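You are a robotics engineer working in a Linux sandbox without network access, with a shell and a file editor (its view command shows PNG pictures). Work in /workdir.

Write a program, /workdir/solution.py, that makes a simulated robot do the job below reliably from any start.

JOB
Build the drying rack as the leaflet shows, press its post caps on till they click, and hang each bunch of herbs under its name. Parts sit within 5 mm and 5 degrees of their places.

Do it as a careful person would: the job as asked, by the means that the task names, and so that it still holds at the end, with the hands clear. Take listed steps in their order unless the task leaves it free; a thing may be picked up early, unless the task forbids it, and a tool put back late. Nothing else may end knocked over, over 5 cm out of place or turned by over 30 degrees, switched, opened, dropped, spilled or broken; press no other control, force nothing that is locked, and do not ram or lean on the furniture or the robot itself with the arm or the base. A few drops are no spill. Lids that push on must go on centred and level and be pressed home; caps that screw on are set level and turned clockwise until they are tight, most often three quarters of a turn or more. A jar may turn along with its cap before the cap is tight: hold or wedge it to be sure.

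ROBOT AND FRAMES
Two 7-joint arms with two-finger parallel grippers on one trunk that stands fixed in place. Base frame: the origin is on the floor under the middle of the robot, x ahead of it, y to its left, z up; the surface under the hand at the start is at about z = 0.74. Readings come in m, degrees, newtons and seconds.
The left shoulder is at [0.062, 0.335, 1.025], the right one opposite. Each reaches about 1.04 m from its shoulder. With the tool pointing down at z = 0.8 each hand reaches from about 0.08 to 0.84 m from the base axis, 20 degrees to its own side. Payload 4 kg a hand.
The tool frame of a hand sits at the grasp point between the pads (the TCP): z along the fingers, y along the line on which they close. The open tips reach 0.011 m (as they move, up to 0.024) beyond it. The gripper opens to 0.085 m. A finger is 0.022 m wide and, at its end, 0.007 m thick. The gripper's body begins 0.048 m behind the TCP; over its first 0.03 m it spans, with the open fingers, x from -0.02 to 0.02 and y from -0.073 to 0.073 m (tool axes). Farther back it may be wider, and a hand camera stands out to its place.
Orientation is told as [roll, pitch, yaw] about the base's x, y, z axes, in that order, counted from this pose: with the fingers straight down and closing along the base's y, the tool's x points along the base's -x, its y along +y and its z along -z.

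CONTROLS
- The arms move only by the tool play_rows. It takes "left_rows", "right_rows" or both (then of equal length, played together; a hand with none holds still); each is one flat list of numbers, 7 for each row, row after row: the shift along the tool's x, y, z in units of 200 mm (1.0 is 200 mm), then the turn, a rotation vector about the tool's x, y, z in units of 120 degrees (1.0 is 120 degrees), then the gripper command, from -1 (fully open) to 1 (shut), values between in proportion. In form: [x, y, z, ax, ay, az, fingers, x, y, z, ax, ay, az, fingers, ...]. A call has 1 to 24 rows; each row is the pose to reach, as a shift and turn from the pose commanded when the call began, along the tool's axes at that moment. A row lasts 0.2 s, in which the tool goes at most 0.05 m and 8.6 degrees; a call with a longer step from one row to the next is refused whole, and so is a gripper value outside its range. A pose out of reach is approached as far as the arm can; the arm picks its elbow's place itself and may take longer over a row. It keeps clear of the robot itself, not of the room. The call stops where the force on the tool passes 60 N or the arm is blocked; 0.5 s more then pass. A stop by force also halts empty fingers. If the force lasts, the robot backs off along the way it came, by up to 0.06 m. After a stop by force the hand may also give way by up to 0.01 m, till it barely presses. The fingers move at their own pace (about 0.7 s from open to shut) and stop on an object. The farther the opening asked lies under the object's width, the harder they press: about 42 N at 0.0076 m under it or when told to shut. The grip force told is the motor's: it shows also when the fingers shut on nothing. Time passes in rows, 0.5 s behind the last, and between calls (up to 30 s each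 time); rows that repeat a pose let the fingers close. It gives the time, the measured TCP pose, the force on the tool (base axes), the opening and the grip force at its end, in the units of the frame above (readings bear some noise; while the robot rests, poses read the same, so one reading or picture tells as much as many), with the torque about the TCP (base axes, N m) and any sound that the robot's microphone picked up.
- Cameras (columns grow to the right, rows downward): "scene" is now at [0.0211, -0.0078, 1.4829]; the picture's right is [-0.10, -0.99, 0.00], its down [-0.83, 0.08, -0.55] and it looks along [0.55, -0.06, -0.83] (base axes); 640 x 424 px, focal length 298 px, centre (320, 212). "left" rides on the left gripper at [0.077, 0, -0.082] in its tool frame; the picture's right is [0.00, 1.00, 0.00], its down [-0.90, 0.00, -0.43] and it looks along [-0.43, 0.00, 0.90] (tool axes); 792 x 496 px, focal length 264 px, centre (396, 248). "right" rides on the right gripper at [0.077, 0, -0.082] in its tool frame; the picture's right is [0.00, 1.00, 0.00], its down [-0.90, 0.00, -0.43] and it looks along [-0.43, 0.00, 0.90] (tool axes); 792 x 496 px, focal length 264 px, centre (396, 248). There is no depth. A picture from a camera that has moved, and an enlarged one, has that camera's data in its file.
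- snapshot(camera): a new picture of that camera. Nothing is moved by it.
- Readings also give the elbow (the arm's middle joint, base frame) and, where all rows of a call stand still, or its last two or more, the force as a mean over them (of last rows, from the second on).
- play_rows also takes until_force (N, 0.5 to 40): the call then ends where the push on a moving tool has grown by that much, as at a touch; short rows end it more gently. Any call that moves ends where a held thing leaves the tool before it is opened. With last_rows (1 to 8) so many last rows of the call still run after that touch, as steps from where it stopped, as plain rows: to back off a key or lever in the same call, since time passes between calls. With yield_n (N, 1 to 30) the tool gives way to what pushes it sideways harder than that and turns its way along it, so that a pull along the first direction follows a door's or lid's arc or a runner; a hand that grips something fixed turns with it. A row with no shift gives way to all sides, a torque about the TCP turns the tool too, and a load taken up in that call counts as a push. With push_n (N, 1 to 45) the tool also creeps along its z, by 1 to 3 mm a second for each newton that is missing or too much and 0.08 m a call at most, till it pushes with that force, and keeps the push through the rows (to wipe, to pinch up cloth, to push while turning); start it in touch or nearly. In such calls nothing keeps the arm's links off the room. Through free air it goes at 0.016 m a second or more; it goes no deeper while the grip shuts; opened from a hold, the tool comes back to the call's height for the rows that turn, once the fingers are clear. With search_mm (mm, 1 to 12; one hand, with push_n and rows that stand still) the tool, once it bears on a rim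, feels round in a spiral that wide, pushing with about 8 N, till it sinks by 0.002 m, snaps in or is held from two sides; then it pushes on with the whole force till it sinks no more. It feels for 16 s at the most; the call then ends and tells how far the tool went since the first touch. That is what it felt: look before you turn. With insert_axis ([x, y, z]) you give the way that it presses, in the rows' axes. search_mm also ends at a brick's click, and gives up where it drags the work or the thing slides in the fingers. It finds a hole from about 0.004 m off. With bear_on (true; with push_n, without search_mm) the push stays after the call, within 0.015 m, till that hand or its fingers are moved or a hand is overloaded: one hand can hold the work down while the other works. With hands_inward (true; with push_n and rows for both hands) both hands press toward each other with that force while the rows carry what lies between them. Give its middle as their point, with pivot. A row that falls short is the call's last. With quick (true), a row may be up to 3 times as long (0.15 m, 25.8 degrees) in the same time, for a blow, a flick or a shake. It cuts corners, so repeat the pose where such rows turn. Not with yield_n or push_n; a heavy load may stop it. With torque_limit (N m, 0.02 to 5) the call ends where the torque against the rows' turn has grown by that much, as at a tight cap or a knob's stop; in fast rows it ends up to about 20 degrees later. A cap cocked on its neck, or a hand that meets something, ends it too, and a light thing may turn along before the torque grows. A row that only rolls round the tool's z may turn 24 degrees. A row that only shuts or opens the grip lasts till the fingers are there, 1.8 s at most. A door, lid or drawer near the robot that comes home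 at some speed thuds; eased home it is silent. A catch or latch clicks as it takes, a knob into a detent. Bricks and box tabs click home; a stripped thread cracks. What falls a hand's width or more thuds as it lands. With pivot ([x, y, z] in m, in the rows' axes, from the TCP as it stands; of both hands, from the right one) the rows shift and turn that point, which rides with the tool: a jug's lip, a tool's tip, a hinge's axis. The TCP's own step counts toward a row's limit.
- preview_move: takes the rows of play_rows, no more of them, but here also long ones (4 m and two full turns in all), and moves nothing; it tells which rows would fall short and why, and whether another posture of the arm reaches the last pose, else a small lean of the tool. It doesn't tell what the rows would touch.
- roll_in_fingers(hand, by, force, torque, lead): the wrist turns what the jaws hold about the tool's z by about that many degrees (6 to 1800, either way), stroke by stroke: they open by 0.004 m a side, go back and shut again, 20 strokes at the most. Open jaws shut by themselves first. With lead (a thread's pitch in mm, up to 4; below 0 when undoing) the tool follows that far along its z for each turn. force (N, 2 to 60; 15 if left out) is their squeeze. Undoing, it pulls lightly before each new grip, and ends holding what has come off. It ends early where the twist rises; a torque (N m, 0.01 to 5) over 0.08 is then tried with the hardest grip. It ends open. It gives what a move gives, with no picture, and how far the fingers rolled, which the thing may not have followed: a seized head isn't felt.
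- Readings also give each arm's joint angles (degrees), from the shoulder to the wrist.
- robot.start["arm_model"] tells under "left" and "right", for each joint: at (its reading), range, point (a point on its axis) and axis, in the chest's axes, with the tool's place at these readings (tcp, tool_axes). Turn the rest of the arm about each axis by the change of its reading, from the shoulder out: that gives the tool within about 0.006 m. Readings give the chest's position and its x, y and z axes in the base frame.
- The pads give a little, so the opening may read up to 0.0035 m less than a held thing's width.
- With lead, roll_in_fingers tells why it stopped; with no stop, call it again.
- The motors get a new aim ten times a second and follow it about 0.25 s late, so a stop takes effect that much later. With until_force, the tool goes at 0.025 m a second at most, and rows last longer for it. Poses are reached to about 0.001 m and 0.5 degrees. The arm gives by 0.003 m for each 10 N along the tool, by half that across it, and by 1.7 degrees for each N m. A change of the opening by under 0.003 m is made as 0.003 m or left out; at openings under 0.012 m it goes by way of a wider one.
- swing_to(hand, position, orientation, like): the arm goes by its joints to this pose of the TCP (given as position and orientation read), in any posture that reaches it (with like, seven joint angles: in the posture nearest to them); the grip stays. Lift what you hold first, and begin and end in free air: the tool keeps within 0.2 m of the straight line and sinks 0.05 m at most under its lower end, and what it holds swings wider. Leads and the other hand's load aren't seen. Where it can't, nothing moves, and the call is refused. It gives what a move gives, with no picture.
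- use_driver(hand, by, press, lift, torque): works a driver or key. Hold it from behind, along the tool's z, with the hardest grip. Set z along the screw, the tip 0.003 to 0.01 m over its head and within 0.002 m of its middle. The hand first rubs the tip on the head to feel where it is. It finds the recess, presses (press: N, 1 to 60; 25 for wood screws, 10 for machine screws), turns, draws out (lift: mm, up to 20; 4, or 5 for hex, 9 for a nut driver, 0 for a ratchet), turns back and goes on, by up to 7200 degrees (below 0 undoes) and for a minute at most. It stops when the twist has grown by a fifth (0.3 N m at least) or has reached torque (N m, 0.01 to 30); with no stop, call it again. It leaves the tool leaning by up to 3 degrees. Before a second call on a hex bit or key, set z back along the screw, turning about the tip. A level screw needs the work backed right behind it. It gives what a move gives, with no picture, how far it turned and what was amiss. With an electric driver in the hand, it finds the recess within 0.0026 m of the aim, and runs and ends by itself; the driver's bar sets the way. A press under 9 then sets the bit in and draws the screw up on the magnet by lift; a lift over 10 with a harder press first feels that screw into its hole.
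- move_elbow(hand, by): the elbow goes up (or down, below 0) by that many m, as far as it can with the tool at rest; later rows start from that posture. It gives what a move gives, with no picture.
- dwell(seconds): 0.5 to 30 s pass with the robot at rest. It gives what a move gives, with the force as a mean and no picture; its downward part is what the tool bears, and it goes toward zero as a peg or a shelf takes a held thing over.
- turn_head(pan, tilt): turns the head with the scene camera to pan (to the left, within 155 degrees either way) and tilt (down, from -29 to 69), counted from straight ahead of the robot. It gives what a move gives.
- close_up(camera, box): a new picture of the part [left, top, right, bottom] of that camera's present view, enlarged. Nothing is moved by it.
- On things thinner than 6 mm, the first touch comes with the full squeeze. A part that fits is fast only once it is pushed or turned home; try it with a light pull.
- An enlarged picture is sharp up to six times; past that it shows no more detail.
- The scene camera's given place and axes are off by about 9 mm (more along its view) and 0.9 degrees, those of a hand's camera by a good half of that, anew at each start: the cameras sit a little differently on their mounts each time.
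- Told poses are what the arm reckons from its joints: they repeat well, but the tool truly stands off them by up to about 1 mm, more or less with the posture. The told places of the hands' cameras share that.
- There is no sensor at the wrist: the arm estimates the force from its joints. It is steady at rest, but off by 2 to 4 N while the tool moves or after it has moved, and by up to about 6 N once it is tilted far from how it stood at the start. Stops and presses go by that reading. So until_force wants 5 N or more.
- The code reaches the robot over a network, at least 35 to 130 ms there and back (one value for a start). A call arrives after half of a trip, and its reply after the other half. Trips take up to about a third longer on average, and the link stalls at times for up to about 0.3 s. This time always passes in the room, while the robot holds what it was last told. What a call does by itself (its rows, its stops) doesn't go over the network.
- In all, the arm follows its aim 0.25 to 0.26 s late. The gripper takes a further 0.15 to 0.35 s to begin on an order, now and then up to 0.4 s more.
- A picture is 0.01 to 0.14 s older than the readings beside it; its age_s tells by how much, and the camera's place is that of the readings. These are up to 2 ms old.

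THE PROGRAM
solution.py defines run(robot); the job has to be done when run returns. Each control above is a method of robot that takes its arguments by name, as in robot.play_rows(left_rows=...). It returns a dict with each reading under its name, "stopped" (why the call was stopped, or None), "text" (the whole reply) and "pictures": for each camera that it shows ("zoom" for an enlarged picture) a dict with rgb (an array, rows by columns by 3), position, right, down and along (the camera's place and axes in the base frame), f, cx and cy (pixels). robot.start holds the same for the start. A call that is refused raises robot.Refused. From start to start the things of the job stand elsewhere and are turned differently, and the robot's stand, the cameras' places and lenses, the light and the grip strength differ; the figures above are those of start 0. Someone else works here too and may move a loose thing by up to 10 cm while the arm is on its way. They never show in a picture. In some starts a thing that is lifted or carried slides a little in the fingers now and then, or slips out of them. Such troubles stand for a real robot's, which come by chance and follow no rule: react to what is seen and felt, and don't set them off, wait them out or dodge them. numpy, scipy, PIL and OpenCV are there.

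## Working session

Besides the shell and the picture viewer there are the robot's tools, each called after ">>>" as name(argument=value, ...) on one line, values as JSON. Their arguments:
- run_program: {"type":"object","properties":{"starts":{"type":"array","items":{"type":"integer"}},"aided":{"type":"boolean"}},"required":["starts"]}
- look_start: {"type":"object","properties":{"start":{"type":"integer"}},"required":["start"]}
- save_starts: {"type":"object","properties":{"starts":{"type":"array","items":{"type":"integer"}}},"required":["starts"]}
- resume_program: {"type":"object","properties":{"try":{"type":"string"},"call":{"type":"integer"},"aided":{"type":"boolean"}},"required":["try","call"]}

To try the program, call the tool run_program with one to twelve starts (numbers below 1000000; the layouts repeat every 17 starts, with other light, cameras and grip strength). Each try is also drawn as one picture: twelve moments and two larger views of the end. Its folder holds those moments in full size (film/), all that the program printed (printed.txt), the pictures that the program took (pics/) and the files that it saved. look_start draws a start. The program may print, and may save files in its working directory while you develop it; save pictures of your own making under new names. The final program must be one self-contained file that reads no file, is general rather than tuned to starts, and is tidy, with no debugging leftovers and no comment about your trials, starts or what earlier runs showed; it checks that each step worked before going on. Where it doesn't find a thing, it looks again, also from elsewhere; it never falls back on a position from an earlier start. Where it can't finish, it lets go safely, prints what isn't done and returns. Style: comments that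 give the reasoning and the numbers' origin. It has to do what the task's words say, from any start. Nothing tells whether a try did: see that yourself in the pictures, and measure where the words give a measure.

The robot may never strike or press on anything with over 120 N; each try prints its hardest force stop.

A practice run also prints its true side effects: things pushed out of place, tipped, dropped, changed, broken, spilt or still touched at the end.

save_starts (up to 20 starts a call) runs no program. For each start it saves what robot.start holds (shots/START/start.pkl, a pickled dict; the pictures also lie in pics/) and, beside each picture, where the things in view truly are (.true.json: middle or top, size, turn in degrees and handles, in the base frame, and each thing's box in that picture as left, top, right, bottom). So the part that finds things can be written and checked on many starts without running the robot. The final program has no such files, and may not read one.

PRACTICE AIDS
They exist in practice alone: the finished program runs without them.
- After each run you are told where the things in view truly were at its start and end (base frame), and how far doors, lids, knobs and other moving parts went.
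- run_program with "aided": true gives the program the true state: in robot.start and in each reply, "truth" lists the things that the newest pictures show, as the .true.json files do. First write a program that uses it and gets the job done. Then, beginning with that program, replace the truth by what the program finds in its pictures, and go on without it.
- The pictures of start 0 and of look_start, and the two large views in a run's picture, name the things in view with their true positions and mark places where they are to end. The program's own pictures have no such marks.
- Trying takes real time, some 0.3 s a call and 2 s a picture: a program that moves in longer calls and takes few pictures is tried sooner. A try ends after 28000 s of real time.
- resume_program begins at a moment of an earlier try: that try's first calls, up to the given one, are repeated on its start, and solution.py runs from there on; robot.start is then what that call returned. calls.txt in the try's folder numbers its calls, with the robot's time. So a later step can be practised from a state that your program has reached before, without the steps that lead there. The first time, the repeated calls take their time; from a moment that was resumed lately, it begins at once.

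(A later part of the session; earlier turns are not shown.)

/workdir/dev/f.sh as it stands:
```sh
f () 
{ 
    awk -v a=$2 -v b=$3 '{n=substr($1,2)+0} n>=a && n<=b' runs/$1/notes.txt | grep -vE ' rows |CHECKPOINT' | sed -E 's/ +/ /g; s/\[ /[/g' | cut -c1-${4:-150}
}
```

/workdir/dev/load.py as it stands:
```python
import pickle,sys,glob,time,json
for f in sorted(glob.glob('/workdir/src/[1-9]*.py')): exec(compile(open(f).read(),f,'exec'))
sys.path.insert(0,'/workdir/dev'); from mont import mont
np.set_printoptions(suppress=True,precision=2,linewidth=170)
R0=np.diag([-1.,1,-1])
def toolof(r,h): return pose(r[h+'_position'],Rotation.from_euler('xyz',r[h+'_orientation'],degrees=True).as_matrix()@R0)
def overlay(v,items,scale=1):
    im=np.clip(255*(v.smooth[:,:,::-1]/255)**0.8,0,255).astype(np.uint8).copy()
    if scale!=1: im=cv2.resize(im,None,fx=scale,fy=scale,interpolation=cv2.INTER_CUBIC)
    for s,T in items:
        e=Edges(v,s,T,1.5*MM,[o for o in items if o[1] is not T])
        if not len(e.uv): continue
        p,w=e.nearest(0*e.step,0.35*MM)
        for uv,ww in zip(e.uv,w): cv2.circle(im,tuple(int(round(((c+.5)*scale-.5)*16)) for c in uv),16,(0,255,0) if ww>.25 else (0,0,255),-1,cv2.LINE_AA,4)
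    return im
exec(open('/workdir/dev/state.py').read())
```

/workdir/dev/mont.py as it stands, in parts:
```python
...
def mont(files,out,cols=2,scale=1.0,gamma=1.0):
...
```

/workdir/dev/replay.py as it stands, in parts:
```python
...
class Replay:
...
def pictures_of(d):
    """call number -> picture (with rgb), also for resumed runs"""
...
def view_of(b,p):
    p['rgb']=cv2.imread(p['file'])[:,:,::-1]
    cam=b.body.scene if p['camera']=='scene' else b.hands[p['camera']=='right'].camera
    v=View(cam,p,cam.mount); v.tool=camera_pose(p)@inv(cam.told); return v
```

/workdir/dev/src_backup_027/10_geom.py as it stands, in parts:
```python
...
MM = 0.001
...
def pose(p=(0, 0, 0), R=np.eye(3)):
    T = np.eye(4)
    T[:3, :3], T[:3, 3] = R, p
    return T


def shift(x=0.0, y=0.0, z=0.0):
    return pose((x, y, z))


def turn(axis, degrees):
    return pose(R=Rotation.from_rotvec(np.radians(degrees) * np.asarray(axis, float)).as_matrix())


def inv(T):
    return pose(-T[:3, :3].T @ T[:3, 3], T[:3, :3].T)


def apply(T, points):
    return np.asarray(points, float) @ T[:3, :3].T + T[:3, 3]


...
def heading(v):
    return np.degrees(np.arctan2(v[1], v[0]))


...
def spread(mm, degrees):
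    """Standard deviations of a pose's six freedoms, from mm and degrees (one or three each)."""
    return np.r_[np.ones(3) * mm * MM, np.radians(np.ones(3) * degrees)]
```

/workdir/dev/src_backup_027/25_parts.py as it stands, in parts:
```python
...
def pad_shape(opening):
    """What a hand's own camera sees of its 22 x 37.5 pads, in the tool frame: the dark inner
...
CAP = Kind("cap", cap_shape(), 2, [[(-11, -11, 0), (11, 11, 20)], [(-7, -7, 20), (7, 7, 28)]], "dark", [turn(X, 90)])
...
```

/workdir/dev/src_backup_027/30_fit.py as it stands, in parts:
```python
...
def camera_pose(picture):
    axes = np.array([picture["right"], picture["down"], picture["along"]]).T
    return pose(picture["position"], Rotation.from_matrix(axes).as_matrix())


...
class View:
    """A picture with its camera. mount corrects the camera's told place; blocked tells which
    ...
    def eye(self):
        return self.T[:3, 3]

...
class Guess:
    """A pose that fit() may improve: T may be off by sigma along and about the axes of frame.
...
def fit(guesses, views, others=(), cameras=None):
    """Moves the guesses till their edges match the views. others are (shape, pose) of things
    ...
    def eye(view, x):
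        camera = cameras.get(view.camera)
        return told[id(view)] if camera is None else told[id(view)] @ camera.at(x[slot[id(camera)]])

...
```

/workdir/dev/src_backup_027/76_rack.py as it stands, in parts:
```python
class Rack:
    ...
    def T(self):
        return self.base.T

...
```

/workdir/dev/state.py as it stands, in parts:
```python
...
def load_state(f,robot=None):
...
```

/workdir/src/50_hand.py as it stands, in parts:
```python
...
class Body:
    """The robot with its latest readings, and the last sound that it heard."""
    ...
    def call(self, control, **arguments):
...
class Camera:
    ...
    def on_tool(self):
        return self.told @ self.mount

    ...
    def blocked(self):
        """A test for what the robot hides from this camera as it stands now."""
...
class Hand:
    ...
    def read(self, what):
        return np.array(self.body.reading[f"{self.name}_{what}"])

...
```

View /workdir/pics/m.png

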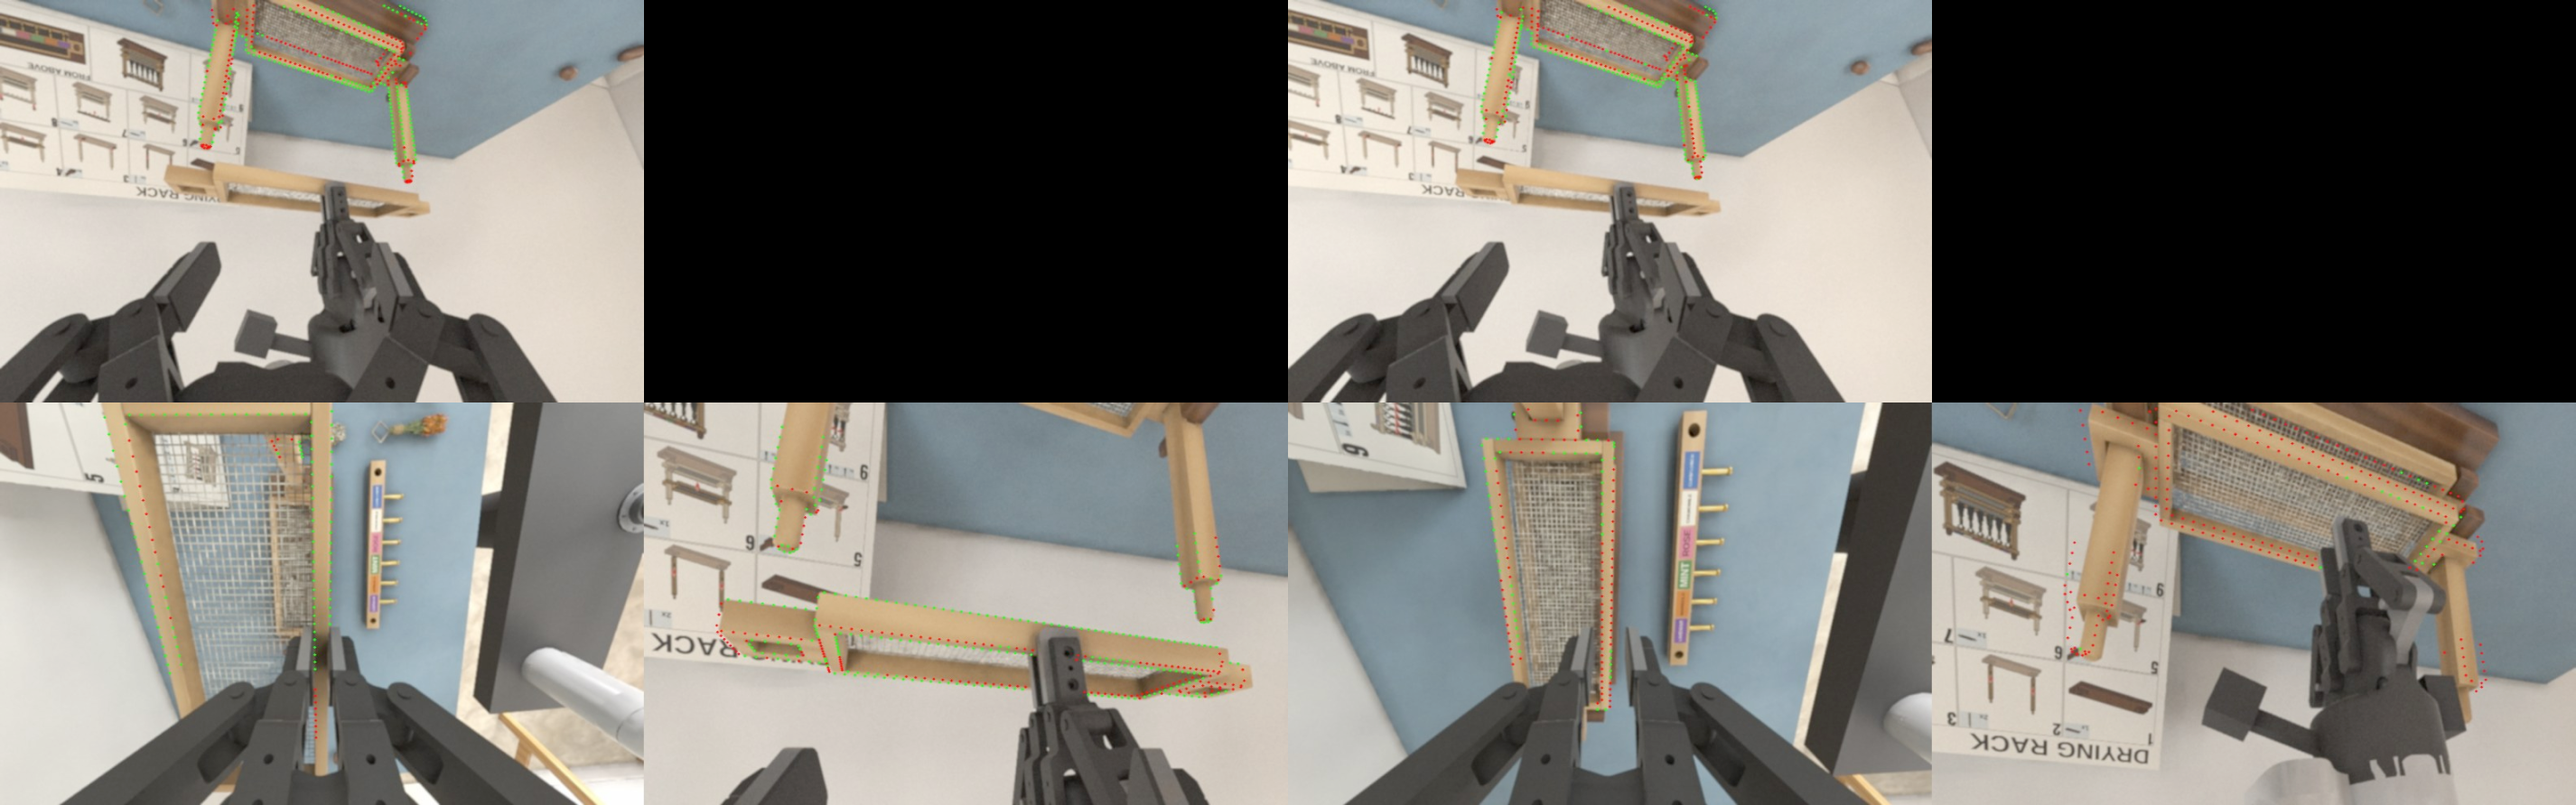

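```bash
cd /workdir; . dev/f.sh; f 027_start110 0 62 240; for r in runs/02[3-7]_*; do echo $r $(grep -h -e " pads " $r/notes.txt | cut -d' ' -f3- | tr '\n' ' '); done; ls dev
```

```text
[4 4s] swing left 2 [-2.3 21.7 -43.5 83.1 15.1 81.1 138.7] to [-68.86 33.04 -111.78 104.55 30.41 89.15 132.88] 0.77
[13 24s] pads 0.96 108 [4.22 -0.37 -0.22]
[13 24s] pads 0.46 114 [5.94 -8.82 -7.5 ]
[13 24s] rough right [7.28 2.65 9.03 0.32 0.82 -0.25]
[13 24s] rough left [0.54 4.53 1.78 0.45 -0.17 -0.27]
[13 24s] camera right [6.99 2.61 8.73 0.44 1.28 0. ] [0.53 0.68 0.57]
[13 24s] camera left [0.71 4.51 1.64 0.49 -0.21 -0.11] [0.53 0.68 0.57]
[13 24s] screen [0.76 0.53 0.2 0.16]
[13 24s] base [0.77 0.35 0.09]
[13 24s] rail [0.63 0.63 0.18]
[13 24s] post [0.6 0.5 0.37 0.24]
[13 24s] bunch [0.73 0.72 0.72 0.71 0.71 0.69 0.03 0.03]
[13 24s] key [0.77 0.71 0.71 0.62 0.18 0.12]
[13 24s] cap [0.89 0.87 0.29 0.2 ]
[13 24s] camera right [7.45 2.33 8.35 0.46 1.27 -0.04] [0.67 0.58 0.52 0.63 0.62 0.47]
[13 24s] camera left [0.39 4.29 1.97 0.5 -0.16 -0.32] [0.67 0.58 0.52 0.63 0.62 0.47]
[17 52s] lettering 1.14
[17 52s] fill the left post right 3.05 [0.35 0.05 0.75]
[22 70s] others 0.68 [0.65 0.84]
[22 70s] confirm post 0.88 0.84 119 [-0.33 -3.42 2.08 0.31 0.47 -1.76]
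[25 76s] took post 20.0 38.6 [-7.4 -1.2 7. ]
[26 76s] others 0.41 [0.43 0.94]
[26 76s] confirm post 0.94 0.94 95 [6.68 -5.77 0.85 -0.32 -1.25 0.65]
[31 95s] watch 70 [-0.34 0.9 -0.28]
[32 95s] rack 0 0.72 163 [2.52 1.79 3.28 0.1 0.08 0.26]
[32 95s] rack 0.02 0.75 163 [2.61 1.6 3.45 0.12 0.05 0.24]
[34 95s] shifted 35.3 43.38
[34 95s] measure 2 0.79 0.51 118 [2.5 0.09 3.93 -0.77 1.14 -0.4 ] [-4.22 1.13 1.45 -0.15 0.1 0.92] [5.78 -0.63 3.85]
[38 105s] measure 2 0.7 0.52 124 [-0.23 0.01 -0.35 -0.11 0.05 -0.01] [-0.11 0.41 0.14 0. -0. -0.07] [5.78 -0.47 4.02]
[38 105s] aim 12.0 [0.29 0.47 0.08]
[41 113s] pushed 20.0 20.16 [-6. -1.1 3.8]
[43 113s] measure 2 0.77 0.51 139 [0.2 0.24 0. 0.23 -0.14 0.03] [-0.24 0.2 0.24 0.04 0.02 -0.09] [5.78 -0.31 4.25]
[43 113s] reach 22.0 20.63 [0.38 -0.05 -20.63]
[44 119s] pushed -2.0 -1.4 [-6. -0.5 8.1]
[46 119s] measure 2 0.78 0.6 161 [-0.06 -0.03 0.01 -0.01 0.06 0.1 ] [0.03 0.15 0.27 0.01 -0.01 -0. ] [5.69 -0.1 4.6 ]
[46 119s] reach 0.0 -0.4 [0.44 0.18 0.4 ]
[50 124s] holds the left post 0.88 216 0.54 [0.2 -0.57 -0.58 -0.4 -0.28 0.26]
[50 124s] fill the right post right 2.55 [0.3 0.07 0.75]
[52 133s] swing right 2 [9.9 48. -26.1 79. -33.3 37.2 -94.8] to [40.94 30.08 3.31 125.46 -73.62 28.92 128.81] 0.18
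[59 150s] confirm post 0.95 0.93 120 [0.45 -4.17 0.13 0.19 -0.01 -0.08]
[62 156s] took post 20.0 39.1 [-5.3 -1.3 4.8]
runs/023_start34 pads 0.99 104 [-4.4 6.12 0.5 ] pads 0.92 100 [-7.86 6.46 0.9 ]
runs/023_start36 pads 0.99 108 [ 0.88 -2.39 1.26] pads 0.97 108 [ 0.77 0.76 -5.58]
runs/023_start39 pads 0.95 98 [-3.51 -3.29 6.45] pads 0.92 96 [-4.62 4.8 10.1 ]
runs/023_start40 pads 0.92 102 [1.62 3.45 9.37] pads 0.94 108 [-0.08 -1.9 -6.9 ]
runs/023_start42 pads 0.88 120 [ 5.42 -1.86 -18.83] pads 0.98 108 [ 0.39 0.62 -5.96]
runs/023_start47 pads 0.95 108 [-3.08 2.14 -1.41] pads 0.87 116 [ 5.4 -4.07 -12.9 ]
runs/023_start48 pads 0.93 108 [-3.6 -0.79 -5.22] pads 1.0 106 [ 0.58 -6.57 0.7 ]
runs/023_start50 pads 0.98 108 [ 1.6 -1.63 -6.21] pads 0.99 108 [ 0.28 2.08 -2.65]
runs/024_start39
runs/025_start39 pads 0.96 98 [-3.52 -3.31 6.45] pads 0.92 96 [-4.61 4.79 10.08]
runs/025_start48 pads 0.93 108 [-3.6 -0.79 -5.22] pads 1.0 106 [ 0.59 -6.58 0.69]
runs/025_start52 pads 0.98 118 [ 8.21 -1.88 -7.35] pads 0.91 108 [ 5.9 -0.33 -3.14]
runs/025_start54 pads 1.0 104 [-3.87 5.86 2.54] pads 0.98 108 [ 2.49 -6.69 -3.66]
runs/025_start55 pads 0.98 108 [3.09 0.13 6.33] pads 0.94 108 [ 1.92 -3.26 -1.63]
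runs/025_start58 pads 0.95 108 [0.39 0.13 3.46] pads 0.92 114 [ 8.59 -4.23 -6.89]
runs/025_start60 pads 0.97 108 [0.8 0.99 0.72] pads 0.9 98 [-3.54 4.81 7.98]
runs/025_start61 pads 0.94 108 [-0.08 5.2 -0.57] pads 0.93 108 [ 0.18 -3.12 1.15]
runs/025_start62 pads 1.0 98 [-4.12 2.09 5.57] pads 0.87 104 [-6.47 -0.17 -1.09]
runs/025_start63 pads 0.99 108 [ 4.45 -2.51 -4.01] pads 1.0 108 [4.36 2.9 4.08]
runs/025_start66 pads 0.95 104 [-5.16 0.43 1.54] pads 0.99 104 [-4.69 -0.47 1.18]
runs/025_start67 pads 0.97 100 [-3.98 4.34 4.6 ] pads 0.95 120 [ 3.83 3.48 -15.38]
runs/026_start71 pads 0.92 108 [-0.09 1.28 1.59] pads 0.99 108 [ 3.05 -4.08 1.68]
runs/026_start72 pads 0.93 120 [ 8.64 -0.41 -8.39] pads 0.87 108 [ 5.54 -0.03 -6.34]
runs/026_start73 pads 1.0 108 [ 1.25 -0.04 -0.92] pads 0.95 110 [ 2.39 -0.91 -9.53]
runs/026_start75 pads 0.94 116 [ 4.43 0.53 -10.45] pads 0.96 108 [ 5.61 2.77 -2.29]
runs/026_start80 pads 0.91 114 [ 5.24 2.99 -7.76] pads 0.98 108 [ 3.78 -3.32 -4.31]
runs/026_start82 pads 1.0 106 [-1.98 4.47 0.35] pads 0.9 108 [3.87 2.87 2.11]
runs/026_start83 pads 0.88 96 [-7.29 -0.01 9.68] pads 0.9 108 [ 2.33 -2.68 -5.43]
runs/026_start84 pads 0.98 108 [ 5.34 -0.81 -2.46] pads 0.93 108 [ 5.08 1.78 -3.66]
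runs/027_start103 pads 0.97 106 [-3.22 1.99 1.26] pads 0.89 106 [-0.53 4.01 2.95]
runs/027_start104 pads 1.0 116 [ 5.65 -3.27 -10.43] pads 0.96 114 [ 3.33 -4.95 -10.12]
runs/027_start105 pads 0.99 108 [-1.42 0.12 -7.8 ] pads 0.96 108 [-0.58 -1.7 -1.64]
runs/027_start108 pads 1.0 110 [ 6.17 2.05 -4.02] pads 0.99 120 [ 8.48 -2.04 -11.87]
runs/027_start110 pads 0.96 108 [ 4.22 -0.37 -0.22] pads 0.46 114 [ 5.94 -8.82 -7.5 ]
runs/027_start111 pads 0.96 108 [2.39 1.8 1.05] pads 0.98 106 [-2.57 -2.1 0.95]
runs/027_start112 pads 0.99 108 [ 2.42 -0.39 -0.9 ] pads 0.98 110 [ 5.06 3.93 -6.07]
runs/027_start113 pads 0.92 100 [-2.02 -0.11 6.58] pads 0.98 108 [ 4. -1.17 0.98]
b.sh
ba.pkl
ba.py
ba2.py
ba3.py
build.py
cmp_b.py
cmp_m.py
e1.py
e2.py
e3.py
ed.py
f.sh
load.py
mini.py
models0.py
mont.py
n.sh
names.py
o.sh
old_fit.py
old_shape.py
ortho.py
pad.py
pic.py
replay.py
s1.pkl
s10.pkl
s12.pkl
s13.pkl
s7.pkl
s9.pkl
show.py
src_backup_013
src_backup_016
src_backup_020
src_backup_023
src_backup_026
src_backup_027
state.py
states.txt
stats.py
t_as.py
t_as2.py
t_b.py
t_c.py
t_cap.py
t_cf.py
t_e.py
t_e2.py
t_e3.py
t_elbow.py
t_h.py
t_holds.py
t_k.py
t_k2.py
t_k3.py
t_key.py
t_kin.py
t_l.py
t_lab.py
t_m.py
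t_map.py
t_p2.py
t_pad.py
t_pad2.py
t_pad3.py
t_park.py
t_plan.py
t_pr.py
t_reach.py
t_sim.py
t_st.py
t_sv.py
t_sw.py
t_w.py
t_way.py
t_why.py
tail.py
truth.py
x_survey.py
```

```bash
cd /workdir; cat dev/replay.py; cat dev/t_pad3.py; cat dev/t_sv.py; ls shots | tr '\n' ' '
```

```text
exec(open('/workdir/dev/load.py').read())
import os
def note(*a): print(*[round(float(x),2) if isinstance(x,(float,np.floating)) else x for x in a],flush=True)
class End(Exception): pass
def load_run(d):
    start,L=pickle.load(open(d+'/log.pkl','rb'))
    for k,p in start['pictures'].items(): p['rgb']=cv2.imread(f'{d}/pics/000_{k}.png')[:,:,::-1]
    files=[f for f in sorted(glob.glob(d+'/pics/*.png'),key=lambda f:(int(f.split('/')[-1].split('_')[0]),f)) if '/000_' not in f]; i=0
    for n,kw,r in L:
        for p in r.get('pictures',{}).values(): p['file']=files[i]; i+=1
    return start,L
class Replay:
    class Refused(Exception): pass
    def __init__(s,d): s.start,s.L=load_run(d); s.i=0
    def __getattr__(s,name):
        def f(**kw):
            if s.i>=len(s.L): raise End('log ends')
            n,k,r=s.L[s.i]; s.i+=1
            if n!=name: raise End(f'call {s.i}: {name} but log has {n}')
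            if 'refused' in r: raise s.Refused(r['refused'])
            r=dict(r); r['pictures']={a:dict(p,rgb=cv2.imread(p['file'])[:,:,::-1]) for a,p in r['pictures'].items()}
            return r
        return f
def all_views(d):
    """every picture of a run as a View, with the body's state at that moment"""
    R=Replay(d); body=Body(R); out=[]
    for n,kw,r in R.L:
        if 'refused' in r: R.i+=1; continue
        if n in('snapshot','close_up'):
            cam=body.scene if kw['camera']=='scene' else body.hands[kw['camera']=='right'].camera
            rep=body.call(n); p=list(rep['pictures'].values())[0]
            if cam.hand: cam.hand.tool=camera_pose(p)@inv(cam.told)
            v=View(cam,p,np.eye(4),cam.blocked()); v.tool=cam.hand.tool if cam.hand else None; v.width=cam.hand.width if cam.hand else None; v.call=R.i; out.append(v)
        else: body.call(n)
    return body,out
def pictures_of(d):
    """call number -> picture (with rgb), also for resumed runs"""
    start,L=pickle.load(open(d+'/log.pkl','rb'))
    files=sorted(glob.glob(d+'/pics/*.png'),key=lambda f:(int(f.split('/')[-1].split('_')[0]),f)); n=sum(len(r.get('pictures',{})) for _,_,r in L); files=files[len(files)-n:]
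    base=min(int(f.split('_')[-1][:-4]) for f in glob.glob(d+'/state_*.pkl')) if not os.path.exists(d+'/pics/000_scene.png') else 0
    pics={}; i=0
    for k,(n,kw,r) in enumerate(L):
        for p in r.get('pictures',{}).values():
            p['file']=files[i]; p['camera']=kw.get('camera'); pics[k+base+1]=p; i+=1
    return pics
def view_of(b,p):
    p['rgb']=cv2.imread(p['file'])[:,:,::-1]
    cam=b.body.scene if p['camera']=='scene' else b.hands[p['camera']=='right'].camera
    v=View(cam,p,cam.mount); v.tool=camera_pose(p)@inv(cam.told); return v
exec(open('/workdir/dev/replay.py').read())
N=[]
def note(*a): N.append(a)
class R:
    def __init__(s,st): s.start=st
for i in range(37):
    b=Body(R(pickle.load(open(f'/workdir/shots/{i}/start.pkl','rb'))))
    for h in b.hands: calibrate_on_pads(h.camera,[h.camera.first])
print(np.sort([n[1] for n in N])); print(np.std([n[3] for n in N],0),np.mean([n[3] for n in N],0))
def note(*a): print(*a)
ims=[]
for d in ('018_start4','017_start0','018_start3'):
    body,V=all_views('runs/'+d); H=V[1:5]
    for h in body.hands:
        for vs in ([v for v in H if v.camera is h.camera][:1],[v for v in H if v.camera is h.camera][1:],H):
            h.body.reading=h.body.robot.start; m=calibrate_on_pads(h.camera,vs)
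        v=[v for v in H if v.camera is h.camera][0]; v.T=v.T@m; v.blocked=unblocked; v.smooth=255*(v.smooth/255)**0.6
        if d=='018_start4': ims.append(overlay(v,[(pad_shape(v.width),v.tool)],3)[290*3:420*3,190*3:600*3])
mont(ims,'/tmp/a.png',1,1)
exec(open('/workdir/dev/replay.py').read())
ims=[]
for d in sorted(glob.glob('/workdir/runs/010_*')):
    body,V=all_views(d); print(d,open(d+'/notes.txt').readline().strip())
    H=V[1:5]
    for v in H[:2]:
        m=calibrate_on_pads(v,v.tool,v.width)
        for u in H:
            if u.camera is v.camera: u.T=u.T@m
    plan=Plan((0.2,-0.75),(1.2,0.75),3*MM); t=time.time()
    P=plan.points(0.752)
    th=np.nan_to_num(colours(H,P,of='things'),nan=0.5).reshape(plan.shape)
    to=np.nan_to_num(colours(H,P)).reshape(plan.shape+(3,)); print(time.time()-t)
    ims.append(np.dstack([th,np.clip(0.5+to[...,0]/2,0,1),np.clip(to[...,1],0,1)])[::-1,::-1]*255)
mont([i.astype(np.uint8).copy() for i in ims],'/workdir/pics/m.png',3,1.2,1)
0 1 10 11 12 13 14 15 16 17 18 19 2 20 21 22 23 24 25 26 27 28 29 3 30 31 32 33 34 35 36 4 5 6 7 8 9 
```

```bash
cd /workdir; cat dev/load.py; cat > dev/t_pad4.py <<'E'
exec(open('/workdir/dev/replay.py').read())
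d=sys.argv[1]
R=Replay('runs/'+d); R.L=R.L[:14]
body=Body(R); V=[]
for n,kw,r in R.L:
    if n in('snapshot','close_up'):
        cam=body.scene if kw['camera']=='scene' else body.hands[kw['camera']=='right'].camera
        rep=body.call(n); p=list(rep['pictures'].values())[0]
        if cam.hand: cam.hand.tool=camera_pose(p)@inv(cam.told)
        v=View(cam,p,np.eye(4),cam.blocked()); V.append(v)
    else: body.call(n)
h=body.hands[1]; camera=h.camera
views=[copy.copy(v) for v in V if v.camera is camera]
for view in views: view.T, view.blocked = camera.on_tool, unblocked
shape=pad_shape(h.width); origin=np.eye(4)
t=time.time()
tries=[Guess(shape, pose(camera.on_tool[:3, :3] @ s * MM), spread(2.5, 0), origin) for s in itertools.product(range(-15,16,5),range(-15,16,5),range(-28,29,7))]
S=[inv(camera.on_tool)[:3,:3]@g.T[:3,3]/MM for g in tries]
for g in tries: fit([g],views)
print(time.time()-t)
for i in np.argsort([-g.score for g in tries])[:25]:
    g=tries[i]; print(S[i].round(),round(g.score,1),round(g.share,2),(inv(camera.on_tool)[:3,:3]@g.T[:3,3]/MM).round(1))
E
python3 dev/t_pad4.py 027_start110
```

```text
import pickle,sys,glob,time,json
for f in sorted(glob.glob('/workdir/src/[1-9]*.py')): exec(compile(open(f).read(),f,'exec'))
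sys.path.insert(0,'/workdir/dev'); from mont import mont
np.set_printoptions(suppress=True,precision=2,linewidth=170)
R0=np.diag([-1.,1,-1])
def toolof(r,h): return pose(r[h+'_position'],Rotation.from_euler('xyz',r[h+'_orientation'],degrees=True).as_matrix()@R0)
def overlay(v,items,scale=1):
    im=np.clip(255*(v.smooth[:,:,::-1]/255)**0.8,0,255).astype(np.uint8).copy()
    if scale!=1: im=cv2.resize(im,None,fx=scale,fy=scale,interpolation=cv2.INTER_CUBIC)
    for s,T in items:
        e=Edges(v,s,T,1.5*MM,[o for o in items if o[1] is not T])
        if not len(e.uv): continue
        p,w=e.nearest(0*e.step,0.35*MM)
        for uv,ww in zip(e.uv,w): cv2.circle(im,tuple(int(round(((c+.5)*scale-.5)*16)) for c in uv),16,(0,255,0) if ww>.25 else (0,0,255),-1,cv2.LINE_AA,4)
    return im
exec(open('/workdir/dev/state.py').read())
6.080968141555786
[-15.   0.   0.] 51.6 0.96 [-14.7  -0.5   2.1]
[-10.   5.   0.] 51.4 0.96 [-14.7  -0.5   2.1]
[-10.   0.   0.] 51.2 0.96 [-14.7  -0.5   2.1]
[-10.  -5.  -0.] 51.2 0.96 [-14.7  -0.5   2.1]
[-15.  -5.  -0.] 51.0 0.96 [-14.7  -0.5   2.1]
[-15.   0.  -7.] 50.9 0.96 [-14.7  -0.5   2.1]
[-15.   5.   7.] 50.8 0.96 [-14.7  -0.5   2.1]
[-15. -10.  -0.] 50.7 0.95 [-14.7  -0.5   2.1]
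[-15.   5.   0.] 50.7 0.95 [-14.7  -0.5   2.1]
[-15.   0.   7.] 50.6 0.96 [-14.7  -0.5   2.1]
[-15.  -5.  -7.] 38.6 0.76 [-14.6   2.2  -3.6]
[-15.   5.  -7.] 36.7 0.75 [-14.6   2.9  -5.1]
[-10.   0.  -7.] 36.3 0.76 [-14.6   2.6  -4.6]
[-10.   5.  -7.] 36.1 0.76 [-14.6   2.9  -5. ]
[-15.  -5.   7.] 33.1 0.75 [-14.7  -2.7   6.7]
[-10.  -0.   7.] 32.9 0.75 [-14.7  -2.3   5.9]
[-10.  -5.   7.] 31.8 0.74 [-14.6  -2.7   6.7]
[-15.  10.  -7.] 27.3 0.61 [-14.6   4.7  -9. ]
[-15. -10.   7.] 23.4 0.65 [-14.7  -4.1   9.7]
[-15.   0. -14.] 20.7 0.58 [-14.6   6.2 -12.1]
[-15.   5. -14.] 17.5 0.54 [-14.6   6.6 -12.9]
[-15.  -0.  14.] 16.6 0.58 [-14.7  -5.   11.6]
[-10.   5. -14.] 16.4 0.49 [-14.6   6.6 -12.9]
[-15.  10. -14.] 15.1 0.48 [-14.6   7.1 -14. ]
[-10.  -5.  -7.] 14.8 0.53 [-11.3  -1.4  -4.4]
```

```bash
cd /workdir; ls runs | cut -d_ -f1 | uniq -c | tr '\n' ' '; echo; for r in runs/0[12]*; do grep -H -A7 "TROUBLE.*slipped" $r/notes.txt 2>/dev/null | grep -v -e swing -e " rows " | cut -c6-150 | sed 's/.notes.txt//' ; done | tail -150
```

```text
      1 002       1 003       1 004       1 005       1 006       9 008       1 009       8 010       1 011       1 012       1 013       1 014       1 015       4 016       4 017       4 018       4 019       8 020       1 021       1 022       8 023       1 024      12 025       8 026       8 027 
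017_start9:[27 71s] TROUBLE the rail slipped out of the left hand
017_start9-[27 71s] CHECKPOINT 0
017_start9-[30 75s] rail [0.8  0.79 0.79]
017_start9-[30 75s] path 17 [0.65 0.01] -83.0 ['rail']
017_start9-[33 80s] confirm rail 0.91 [ 0.08  0.11 -0.13 -0.   -0.16 -0.05]
017_start9-[36 86s] took rail 24.1 42.5 [1.4 3.  0.7]
020_start22:[605 1076s] TROUBLE the cap slipped out of the left hand
020_start22-[605 1076s] CHECKPOINT 10
020_start22-[607 1086s] TROUBLE the right arm fell short of its way (None)
020_start22-[607 1086s] CHECKPOINT 10
020_start22-[608 1087s] TROUBLE the right arm fell short of its way (None)
020_start24:[456 814s] TROUBLE the cap slipped out of the right hand
020_start24-[456 814s] CHECKPOINT 9
020_start24-[459 824s] cap [0.78 0.28]
020_start24-[459 824s] fill the left cap right 3.06 [0.45 0.21 0.75]

020_start24:[741 1181s] TROUBLE the cap slipped out of the left hand
020_start24-[741 1181s] CHECKPOINT 10
020_start24-[744 1186s] cap [1.]
020_start24-[744 1186s] fill the right cap left 1.5 [0.57 0.3  0.75]
020_start24-[747 1190s] confirm cap 0.91 0.87 46 [ 0.05  0.2   0.35 -0.   -0.38 -0.  ]
020_start24-[750 1196s] took cap 21.6 23.9 [ 2.3 -0.7 -0.2]
020_start27:[417 762s] TROUBLE the cap slipped out of the left hand
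020_start27-[417 762s] CHECKPOINT 9
020_start27-[420 766s] cap [0.99 0.3 ]
020_start27-[420 766s] fill the left cap left 1.2 [0.37 0.41 0.75]
020_start27-[423 771s] confirm cap 0.92 0.89 46 [ 0.46  0.09  0.58 -0.   -2.65 -0.  ]
020_start27-[426 778s] took cap 22.0 31.3 [1.9 1.1 0.2]

020_start27:[428 779s] TROUBLE the cap slipped out of the left hand
020_start27-[428 779s] CHECKPOINT 9
020_start27-[431 784s] cap [0.94]
020_start27-[431 784s] fill the left cap left 1.12 [0.39 0.43 0.75]
020_start27-[434 789s] confirm cap 0.94 0.91 46 [-0.76  0.15  0.37 -0.01  1.72  0.  ]
020_start27-[437 795s] took cap 21.6 31.2 [ 0.1 -1.4 -0.6]
023_start34:[134 269s] TROUBLE the key slipped out of the right hand
023_start34-[134 269s] CHECKPOINT 2
023_start34-[137 276s] key [0.94 0.38 0.28]
023_start34-[137 276s] fill the lower left key right 1.5 [ 0.61 -0.46  0.75]
023_start34-[140 282s] confirm key 0.94 0.87 126 [ 0.55  1.48 -0.98 -0.07  0.   -0.04] [0.87]
023_start34-[143 288s] took key 20.0 31.9 [-2.2 -2.7  1.9]
023_start47:[370 710s] TROUBLE the rail slipped out of the left hand
023_start47-[370 710s] CHECKPOINT 8
023_start47-[373 714s] rail [0.83 0.83 0.83]
023_start47-[373 714s] fill the rail left 2.61 [0.51 0.05 0.75]
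023_start47-[376 720s] confirm rail 0.86 0.86 240 [ 0.13  0.37 -0.18  0.02  0.11  0.01] [0.86]
023_start47-[381 727s] confirm rail 0.2 0.24 245 [   1.74  -37.22   -0.28    0.49    0.05 -179.88] [0.14 0.24]
023_start48:[48 114s] TROUBLE the post slipped out of the right hand
023_start48-[48 114s] CHECKPOINT 0
023_start48-[51 117s] post [0.95 0.9  0.65 0.6  0.4  0.38]
023_start48-[51 117s] fill the left post right 3.14 [0.5  0.03 0.75]
023_start48-[54 123s] confirm post 0.97 0.97 70 [-0.29 -0.05 -1.39 -0.01  0.01  0.01] [0.97]
023_start48-[57 130s] took post 20.0 32.6 [-1.5  1.   0.1]
023_start50:[302 576s] TROUBLE the key slipped out of the right hand
023_start50-[302 576s] CHECKPOINT 6
023_start50-[305 582s] key [0.85 0.15 0.11]
023_start50-[305 582s] fill the upper right key right 1.81 [ 0.55 -0.52  0.74]
023_start50-[309 592s] confirm key 0.99 0.98 115 [ 0.87  1.88 -0.17  0.    0.    0.2 ] [0.98]
023_start50-[312 598s] took key 20.0 33.8 [0.8 0.7 3.2]
025_start54:[29 75s] TROUBLE the rail slipped out of the left hand
025_start54-[29 75s] CHECKPOINT 0
025_start54-[32 79s] rail [0.85 0.85 0.85]
025_start54-[32 79s] path 6 [ 0.62 -0.05] -92.73 ['rail']
025_start54-[35 85s] confirm rail 0.96 0.95 242 [-0.17  0.38 -0.12 -0.   -0.05 -0.  ]
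025_start54-[38 91s] took rail 24.0 19.8 [-1.   1.9  1.9]
026_start75:[279 508s] TROUBLE the key slipped out of the right hand
026_start75-[279 508s] CHECKPOINT 6
026_start75-[282 512s] key [1.   0.21 0.11]
026_start75-[282 512s] aside key 1 3.03 [ 0.51 -0.53  0.74]
026_start75-[285 517s] confirm key 0.95 0.9 93 [ 0.37  0.38  0.03  0.01 -0.   -0.19]
026_start75-[288 523s] took key 20.1 25.0 [ 0.7  1.2 -0.4]
026_start84:[309 559s] TROUBLE the key slipped out of the right hand
026_start84-[309 559s] CHECKPOINT 6
026_start84-[312 565s] key [0.97 0.13 0.11]
026_start84-[312 565s] fill the upper right key right 1.08 [ 0.52 -0.48  0.75]
026_start84-[315 570s] confirm key 0.73 0.96 119 [ 0.7   2.96 -0.12 -0.07  0.01  0.26]
026_start84-[318 576s] took key 20.0 24.7 [-0.5 -0.6 -0.9]

026_start84:[664 1155s] TROUBLE the bunch slipped out of the right hand
026_start84-[664 1155s] CHECKPOINT 15
026_start84-[667 1161s] bunch [0.81 0.02 0.02]
026_start84-[667 1161s] fill the bunch for peg 5 right 3.25 [ 0.59 -0.3   0.75]
026_start84-[670 1165s] others 0.69 []
026_start84-[670 1165s] confirm bunch 0.83 0.69 72 [ 1.05 -1.28 -1.59  0.7  -0.01  2.05]
027_start103:[237 489s] TROUBLE the key slipped out of the right hand
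027_start103-[237 489s] CHECKPOINT 5
027_start103-[240 493s] key [0.81 0.24 0.13]
027_start103-[240 493s] fill the upper left key right 2.12 [ 0.67 -0.49  0.75]
027_start103-[243 498s] confirm key 0.97 0.95 116 [ 0.54  0.79 -0.99  0.03  0.03  0.12]
027_start103-[246 505s] took key 20.1 38.7 [ 0.  -1.2 -0.5]

027_start103:[468 900s] TROUBLE the cap slipped out of the left hand
027_start103-[468 900s] CHECKPOINT 10
027_start103-[471 906s] cap [0.81]
027_start103-[471 906s] fill the right cap left 1.46 [0.61 0.39 0.75]
027_start103-[474 910s] others 0.33 [0.24 0.2  0.18 0.17 0.15 0.21 0.3  0.26 0.35 0.35 0.22]
027_start103-[474 910s] confirm cap 0.64 0.33 54 [ 0.88  0.01 -0.09 -0.   -0.15 -0.  ]
027_start112:[39 94s] TROUBLE the rail slipped out of the left hand
027_start112-[39 94s] CHECKPOINT 0
027_start112-[42 103s] rail [0.85 0.85 0.85]
027_start112-[42 103s] path 21 [0.62 0.04] -94.33 []
027_start112-[45 111s] confirm base 0.86 0.72 264 [ 0.59 -1.32 -0.27  0.19  0.07  0.01]
```

```bash
cd /workdir; cat dev/state.py; cat dev/t_cf.py; cat dev/t_m.py; ls runs/027_start103/state_* | tr '\n' ' '; cat src/10_geom.py | sed -n 1,79p
```

```text
import pickle as _pk, io as _io, types as _ty, os as _os
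def _get(name): return globals()[name]
def _none(): return None
class _P(_pk.Pickler):
    def persistent_id(s,o):
        if isinstance(o,Kind): return ('g',o.name.upper())
        if isinstance(o,type) and globals().get(o.__name__) is o and o.__module__==Kind.__module__: return ('g',o.__name__)
        if isinstance(o,_ty.FunctionType) and o.__module__==Kind.__module__: return ('n',)
        if type(o).__name__ in('_Proxy','Replay'): return ('r',)
class _U(_pk.Unpickler):
    def persistent_load(s,p): return globals()[p[1]] if p[0]=='g' else s.robot if p[0]=='r' else None
def dump_state(b,f):
    for c in [b.body.scene]+[h.camera for h in b.hands]: c.first.smooth=None
    b.body.reading={k:v for k,v in b.body.reading.items() if k!='pictures'}
    _P(open(f,'wb')).dump(b)
def load_state(f,robot=None):
    u=_U(open(f,'rb')); u.robot=robot; b=u.load()
    new=leaflet()
    if not hasattr(b,'rack'): b.rack=Rack(b.bench); del b.seats
    b.body.sound=''; vars(b).setdefault('surveyed',True); vars(b).setdefault('roomy',None); vars(b).setdefault('sited',True)
    for p in b.bench.parts:
        if p.seat: p.seat=[s for s in new if s.name==p.seat.name][0]
        for k,v in vars(Part(p.kind,p.T)).items(): vars(p).setdefault(k,v)
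    for o,fresh in ((b.bench,Bench(b.body)),(b.rack,Rack(b.bench))):
        for k,v in vars(fresh).items(): vars(o).setdefault(k,v)
    b.rack.seats=new
    for h in b.hands:
        if not hasattr(h,'parks'):
            h.parks=[shift(x,y*h.side,z)@turn(Z,180+yaw*h.side)@DOWN for x,y,z,yaw in ((0.32,0.52,1.08,45),(0.1,0.72,1.12,80))]
            h.parked=Obstacles([],np.concatenate([h.limbs(h.chain.postures(h.parks[1])[0])],axis=1)[0])
    return b
"""confirm on the last picture of runs, for the part that it is centred on"""
exec(open('/workdir/dev/replay.py').read())
def show(*a): pass
for d in sys.argv[1:]:
    f=max(glob.glob(d+'/state_*.pkl'),key=lambda f:int(f.split('_')[-1][:-4]))
    if f.endswith('state_0.pkl'): continue
    B=load_state(f); b=B.bench; pics=pictures_of(d); n=max(pics); v=view_of(B,pics[n])
    tcp=v.tool@shift(z=0.08) if pics[n]['camera']!='scene' else None
    p=min([p for p in b.parts if not p.seat],key=lambda p:np.linalg.norm((p.middle-tcp[:3,3])[:2]))
    print(d,n,p.kind.name,p.middle); t=time.time(); print('  ->',b.confirm(p,[v]),round(time.time()-t,1))
"""t_m.py run [from to]: replays the measurements of a run's fittings on the logged pictures"""
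exec(open('/workdir/dev/replay.py').read())
import re
if os.environ.get('OLD'): exec(open('/workdir/dev/src_backup_026/78_fitting.py').read())
if os.environ.get('X'): exec(open(os.environ['X']).read())
d=sys.argv[1]; lo,hi=(int(a) for a in sys.argv[2:4]) if len(sys.argv)>2 else (0,9999)
start,L=pickle.load(open(d+'/log.pkl','rb')); pics=pictures_of(d)
notes=[(int(l.split()[0][1:]),l.split()[2:]) for l in open(d+'/notes.txt') if re.match(r'\[\d+ \d+s\] ',l)]
class Feed:
    class Refused(Exception): pass
    def __getattr__(s,name):
        def f(camera,box=None):
            p=s.pics[camera]; p=dict(p,rgb=cv2.imread(p['file'])[:,:,::-1]); return {'pictures':{'zoom':p,camera:p}}
        return f
feed=Feed(); last={}
def note(*a):
    last[a[0]]=a
    if a[0]=='shifted': print('   ',*[np.round(x,1) for x in a[1:]])
def show(views,guesses,others=(),watcher=None,eye=None):
    last['g']=guesses; last['show']=(views,guesses,others,watcher,eye)
    if os.environ.get('PIC'):
        ims=[]
        for v in views:
            v=copy.copy(v)
            if v.camera is watcher: v.T=v.T@eye.T
            im=np.clip(255*(v.smooth[:,:,::-1]/255)**0.8,0,255).astype(np.uint8).copy()
            for g in guesses:
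                e=Edges(v,g.shape,g.T,1.5*MM,[(o.shape,o.T) for o in guesses if o is not g]+list(others),g.keep)
                if len(e.uv):
                    for uv,ww in zip(e.uv,e.nearest(0*e.step,0.35*MM)[1]): cv2.circle(im,tuple(int(round(c*16)) for c in uv),16,(0,255,0) if ww>.25 else (0,0,255),-1,cv2.LINE_AA,4)
            ims.append(im)
        cv2.imwrite(f'/tmp/fit_{n}.jpg',np.hstack(ims))
F=None; prev=''; state=None; pushed=0
for n,w in notes:
    if w[0]=='CHECKPOINT': state=n; F=None
    if w[0]=='measure' and lo<=n<=hi:
        k=int(w[1]); own=pics[n-k+1]
        if F is None:
            B=load_state(f'{d}/state_{state}.pkl',feed); hand=B.hands[own['camera']=='right']; seat=B.rack.undone()[0]
        B.body.reading=[r for _,_,r in L[:n] if 'time' in r][-1]
        for h in B.hands: h.tool=h.read_tool()
        first=F is None
        if first:
            F=min((Fitting(B.rack,hand,seat,t) for t in seat.turns),key=lambda f:stride(f.tool(seat.depth+0.04),hand.tool,0.01,5))
            F.watcher=hand.other.camera if k==2 else None
        feed.pics={pics[i]['camera']:pics[i] for i in range(n-k+1,n+1)}
        t=time.process_time(); res=''
        try: F.measure(2.0 if first or prev=='reach' else 1.5 if prev=='groped' else 0.7,pushed=max(0,before-F.short)*(F.way[2]>-0.5) if prev=='pushed' else 0)
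        except Trouble as e: res=str(e)
        p,r=last['g']; m=last['measure']; before=F.short
        print(d[5:],n,seat.kind.name,k,'F' if first else prev[:4],'part',round(p.share,2),p.shown,'rack',round(r.share,2),r.shown,'score',round(p.score+r.score),'slip',np.round(m[5],1),'eye',np.round(m[7],1),'off',np.round(F.offsets().mean(0)@B.rack.T[:3,:3]/MM,1),round(time.process_time()-t,1),res,flush=True)
    prev=w[0]
runs/027_start103/state_0.pkl runs/027_start103/state_107.pkl runs/027_start103/state_126.pkl runs/027_start103/state_135.pkl runs/027_start103/state_160.pkl runs/027_start103/state_170.pkl runs/027_start103/state_213.pkl runs/027_start103/state_225.pkl runs/027_start103/state_236.pkl runs/027_start103/state_237.pkl runs/027_start103/state_248.pkl runs/027_start103/state_273.pkl runs/027_start103/state_28.pkl runs/027_start103/state_283.pkl runs/027_start103/state_304.pkl runs/027_start103/state_313.pkl runs/027_start103/state_357.pkl runs/027_start103/state_367.pkl runs/027_start103/state_409.pkl runs/027_start103/state_419.pkl runs/027_start103/state_445.pkl runs/027_start103/state_458.pkl runs/027_start103/state_467.pkl runs/027_start103/state_468.pkl runs/027_start103/state_474.pkl runs/027_start103/state_480.pkl runs/027_start103/state_486.pkl runs/027_start103/state_492.pkl runs/027_start103/state_498.pkl runs/027_start103/state_505.pkl runs/027_start103/state_511.pkl runs/027_start103/state_517.pkl runs/027_start103/state_523.pkl runs/027_start103/state_55.pkl runs/027_start103/state_64.pkl runs/027_start103/state_96.pkl import copy
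import itertools
from collections import Counter, namedtuple
from contextlib import suppress

import cv2
import numpy as np
from scipy.ndimage import binary_dilation, binary_fill_holes, binary_opening, distance_transform_edt, label
from scipy.optimize import linear_sum_assignment
from scipy.sparse import csr_matrix
from scipy.sparse.csgraph import dijkstra
from scipy.spatial.distance import cdist
from scipy.spatial.transform import Rotation

MM = 0.001
X, Y, Z = np.eye(3)


# ---------------------------------------------------------------- poses (4 x 4 matrices)

def pose(p=(0, 0, 0), R=np.eye(3)):
    T = np.eye(4)
    T[:3, :3], T[:3, 3] = R, p
    return T


def shift(x=0.0, y=0.0, z=0.0):
    return pose((x, y, z))


def turn(axis, degrees):
    return pose(R=Rotation.from_rotvec(np.radians(degrees) * np.asarray(axis, float)).as_matrix())


def inv(T):
    return pose(-T[:3, :3].T @ T[:3, 3], T[:3, :3].T)


def apply(T, points):
    return np.asarray(points, float) @ T[:3, :3].T + T[:3, 3]


def unit(v):
    v = np.asarray(v, float)
    return v / (np.linalg.norm(v, axis=-1, keepdims=True) + 1e-12)


def twist(x):
    """The pose of a shift x[:3] and a rotation vector x[3:] (radians)."""
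    return pose(x[:3], Rotation.from_rotvec(x[3:]).as_matrix())


def untwist(T):
    return np.r_[T[:3, 3], Rotation.from_matrix(T[:3, :3]).as_rotvec()]


def apart(A, B):
    """Distance (m) and angle (degrees) between two poses."""
    x = untwist(inv(A) @ B)
    return np.linalg.norm(x[:3]), np.degrees(np.linalg.norm(x[3:]))


def between(A, B, t):
    return A @ twist(t * untwist(inv(A) @ B))


def heading(v):
    return np.degrees(np.arctan2(v[1], v[0]))


def wrap(degrees):
    return (degrees + 180) % 360 - 180


def spread(mm, degrees):
    """Standard deviations of a pose's six freedoms, from mm and degrees (one or three each)."""
    return np.r_[np.ones(3) * mm * MM, np.radians(np.ones(3) * degrees)]
```

```bash
cd /workdir; cat > /tmp/tc.py <<'E'
exec(open('/workdir/dev/replay.py').read())
d='runs/027_start103'
B=load_state(d+'/state_474.pkl'); b=B.bench; pics=pictures_of(d)
V=[view_of(B,pics[n]) for n in (474,480,486,505,511)]
res=[]
for a in (115,135,150,160,170,180):
  for yaw in range(0,360,30):
    T=shift(0.615,0.39,b.level+0.011)@turn(Z,yaw)@turn(X,a)@shift(z=-0.0165)
    g=Guess(CAP.shape,T,spread((5,5,1),(8,8,8)),pose(apply(T,0.0165*Z))); fit([g],V); res.append((g.score,g.share,a,yaw,g.T))
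res.sort(key=lambda r:-r[0])
for s,sh,a,yaw,T in res[:8]: print(round(s,1),round(sh,2),a,yaw,np.degrees(np.arccos(T[2,2])).round(1),heading(T[:,2]).round(),(apply(T,0.0165*Z)-b.level*Z)/MM)
mont([overlay(v,[(CAP.shape,res[0][4])]) for v in V[:4]],'/workdir/pics/m.png',2,1,1)
E
python3 /tmp/tc.py
```

```text
51.4 0.73 150 180 152.4 111.0 [616.06 389.39  11.63]
51.2 0.73 150 210 152.6 111.0 [616.08 389.35  11.58]
50.9 0.71 135 180 152.1 110.0 [616.04 389.46  11.61]
50.1 0.72 160 180 152.5 110.0 [616.1  389.38  11.6 ]
49.9 0.71 160 210 152.5 111.0 [616.06 389.38  11.58]
49.0 0.71 135 210 152.0 111.0 [615.94 389.48  11.6 ]
14.4 0.53 150 240 150.9 119.0 [614.68 389.36  11.2 ]
14.1 0.51 160 240 155.5 123.0 [614.99 388.04  10.69]
```

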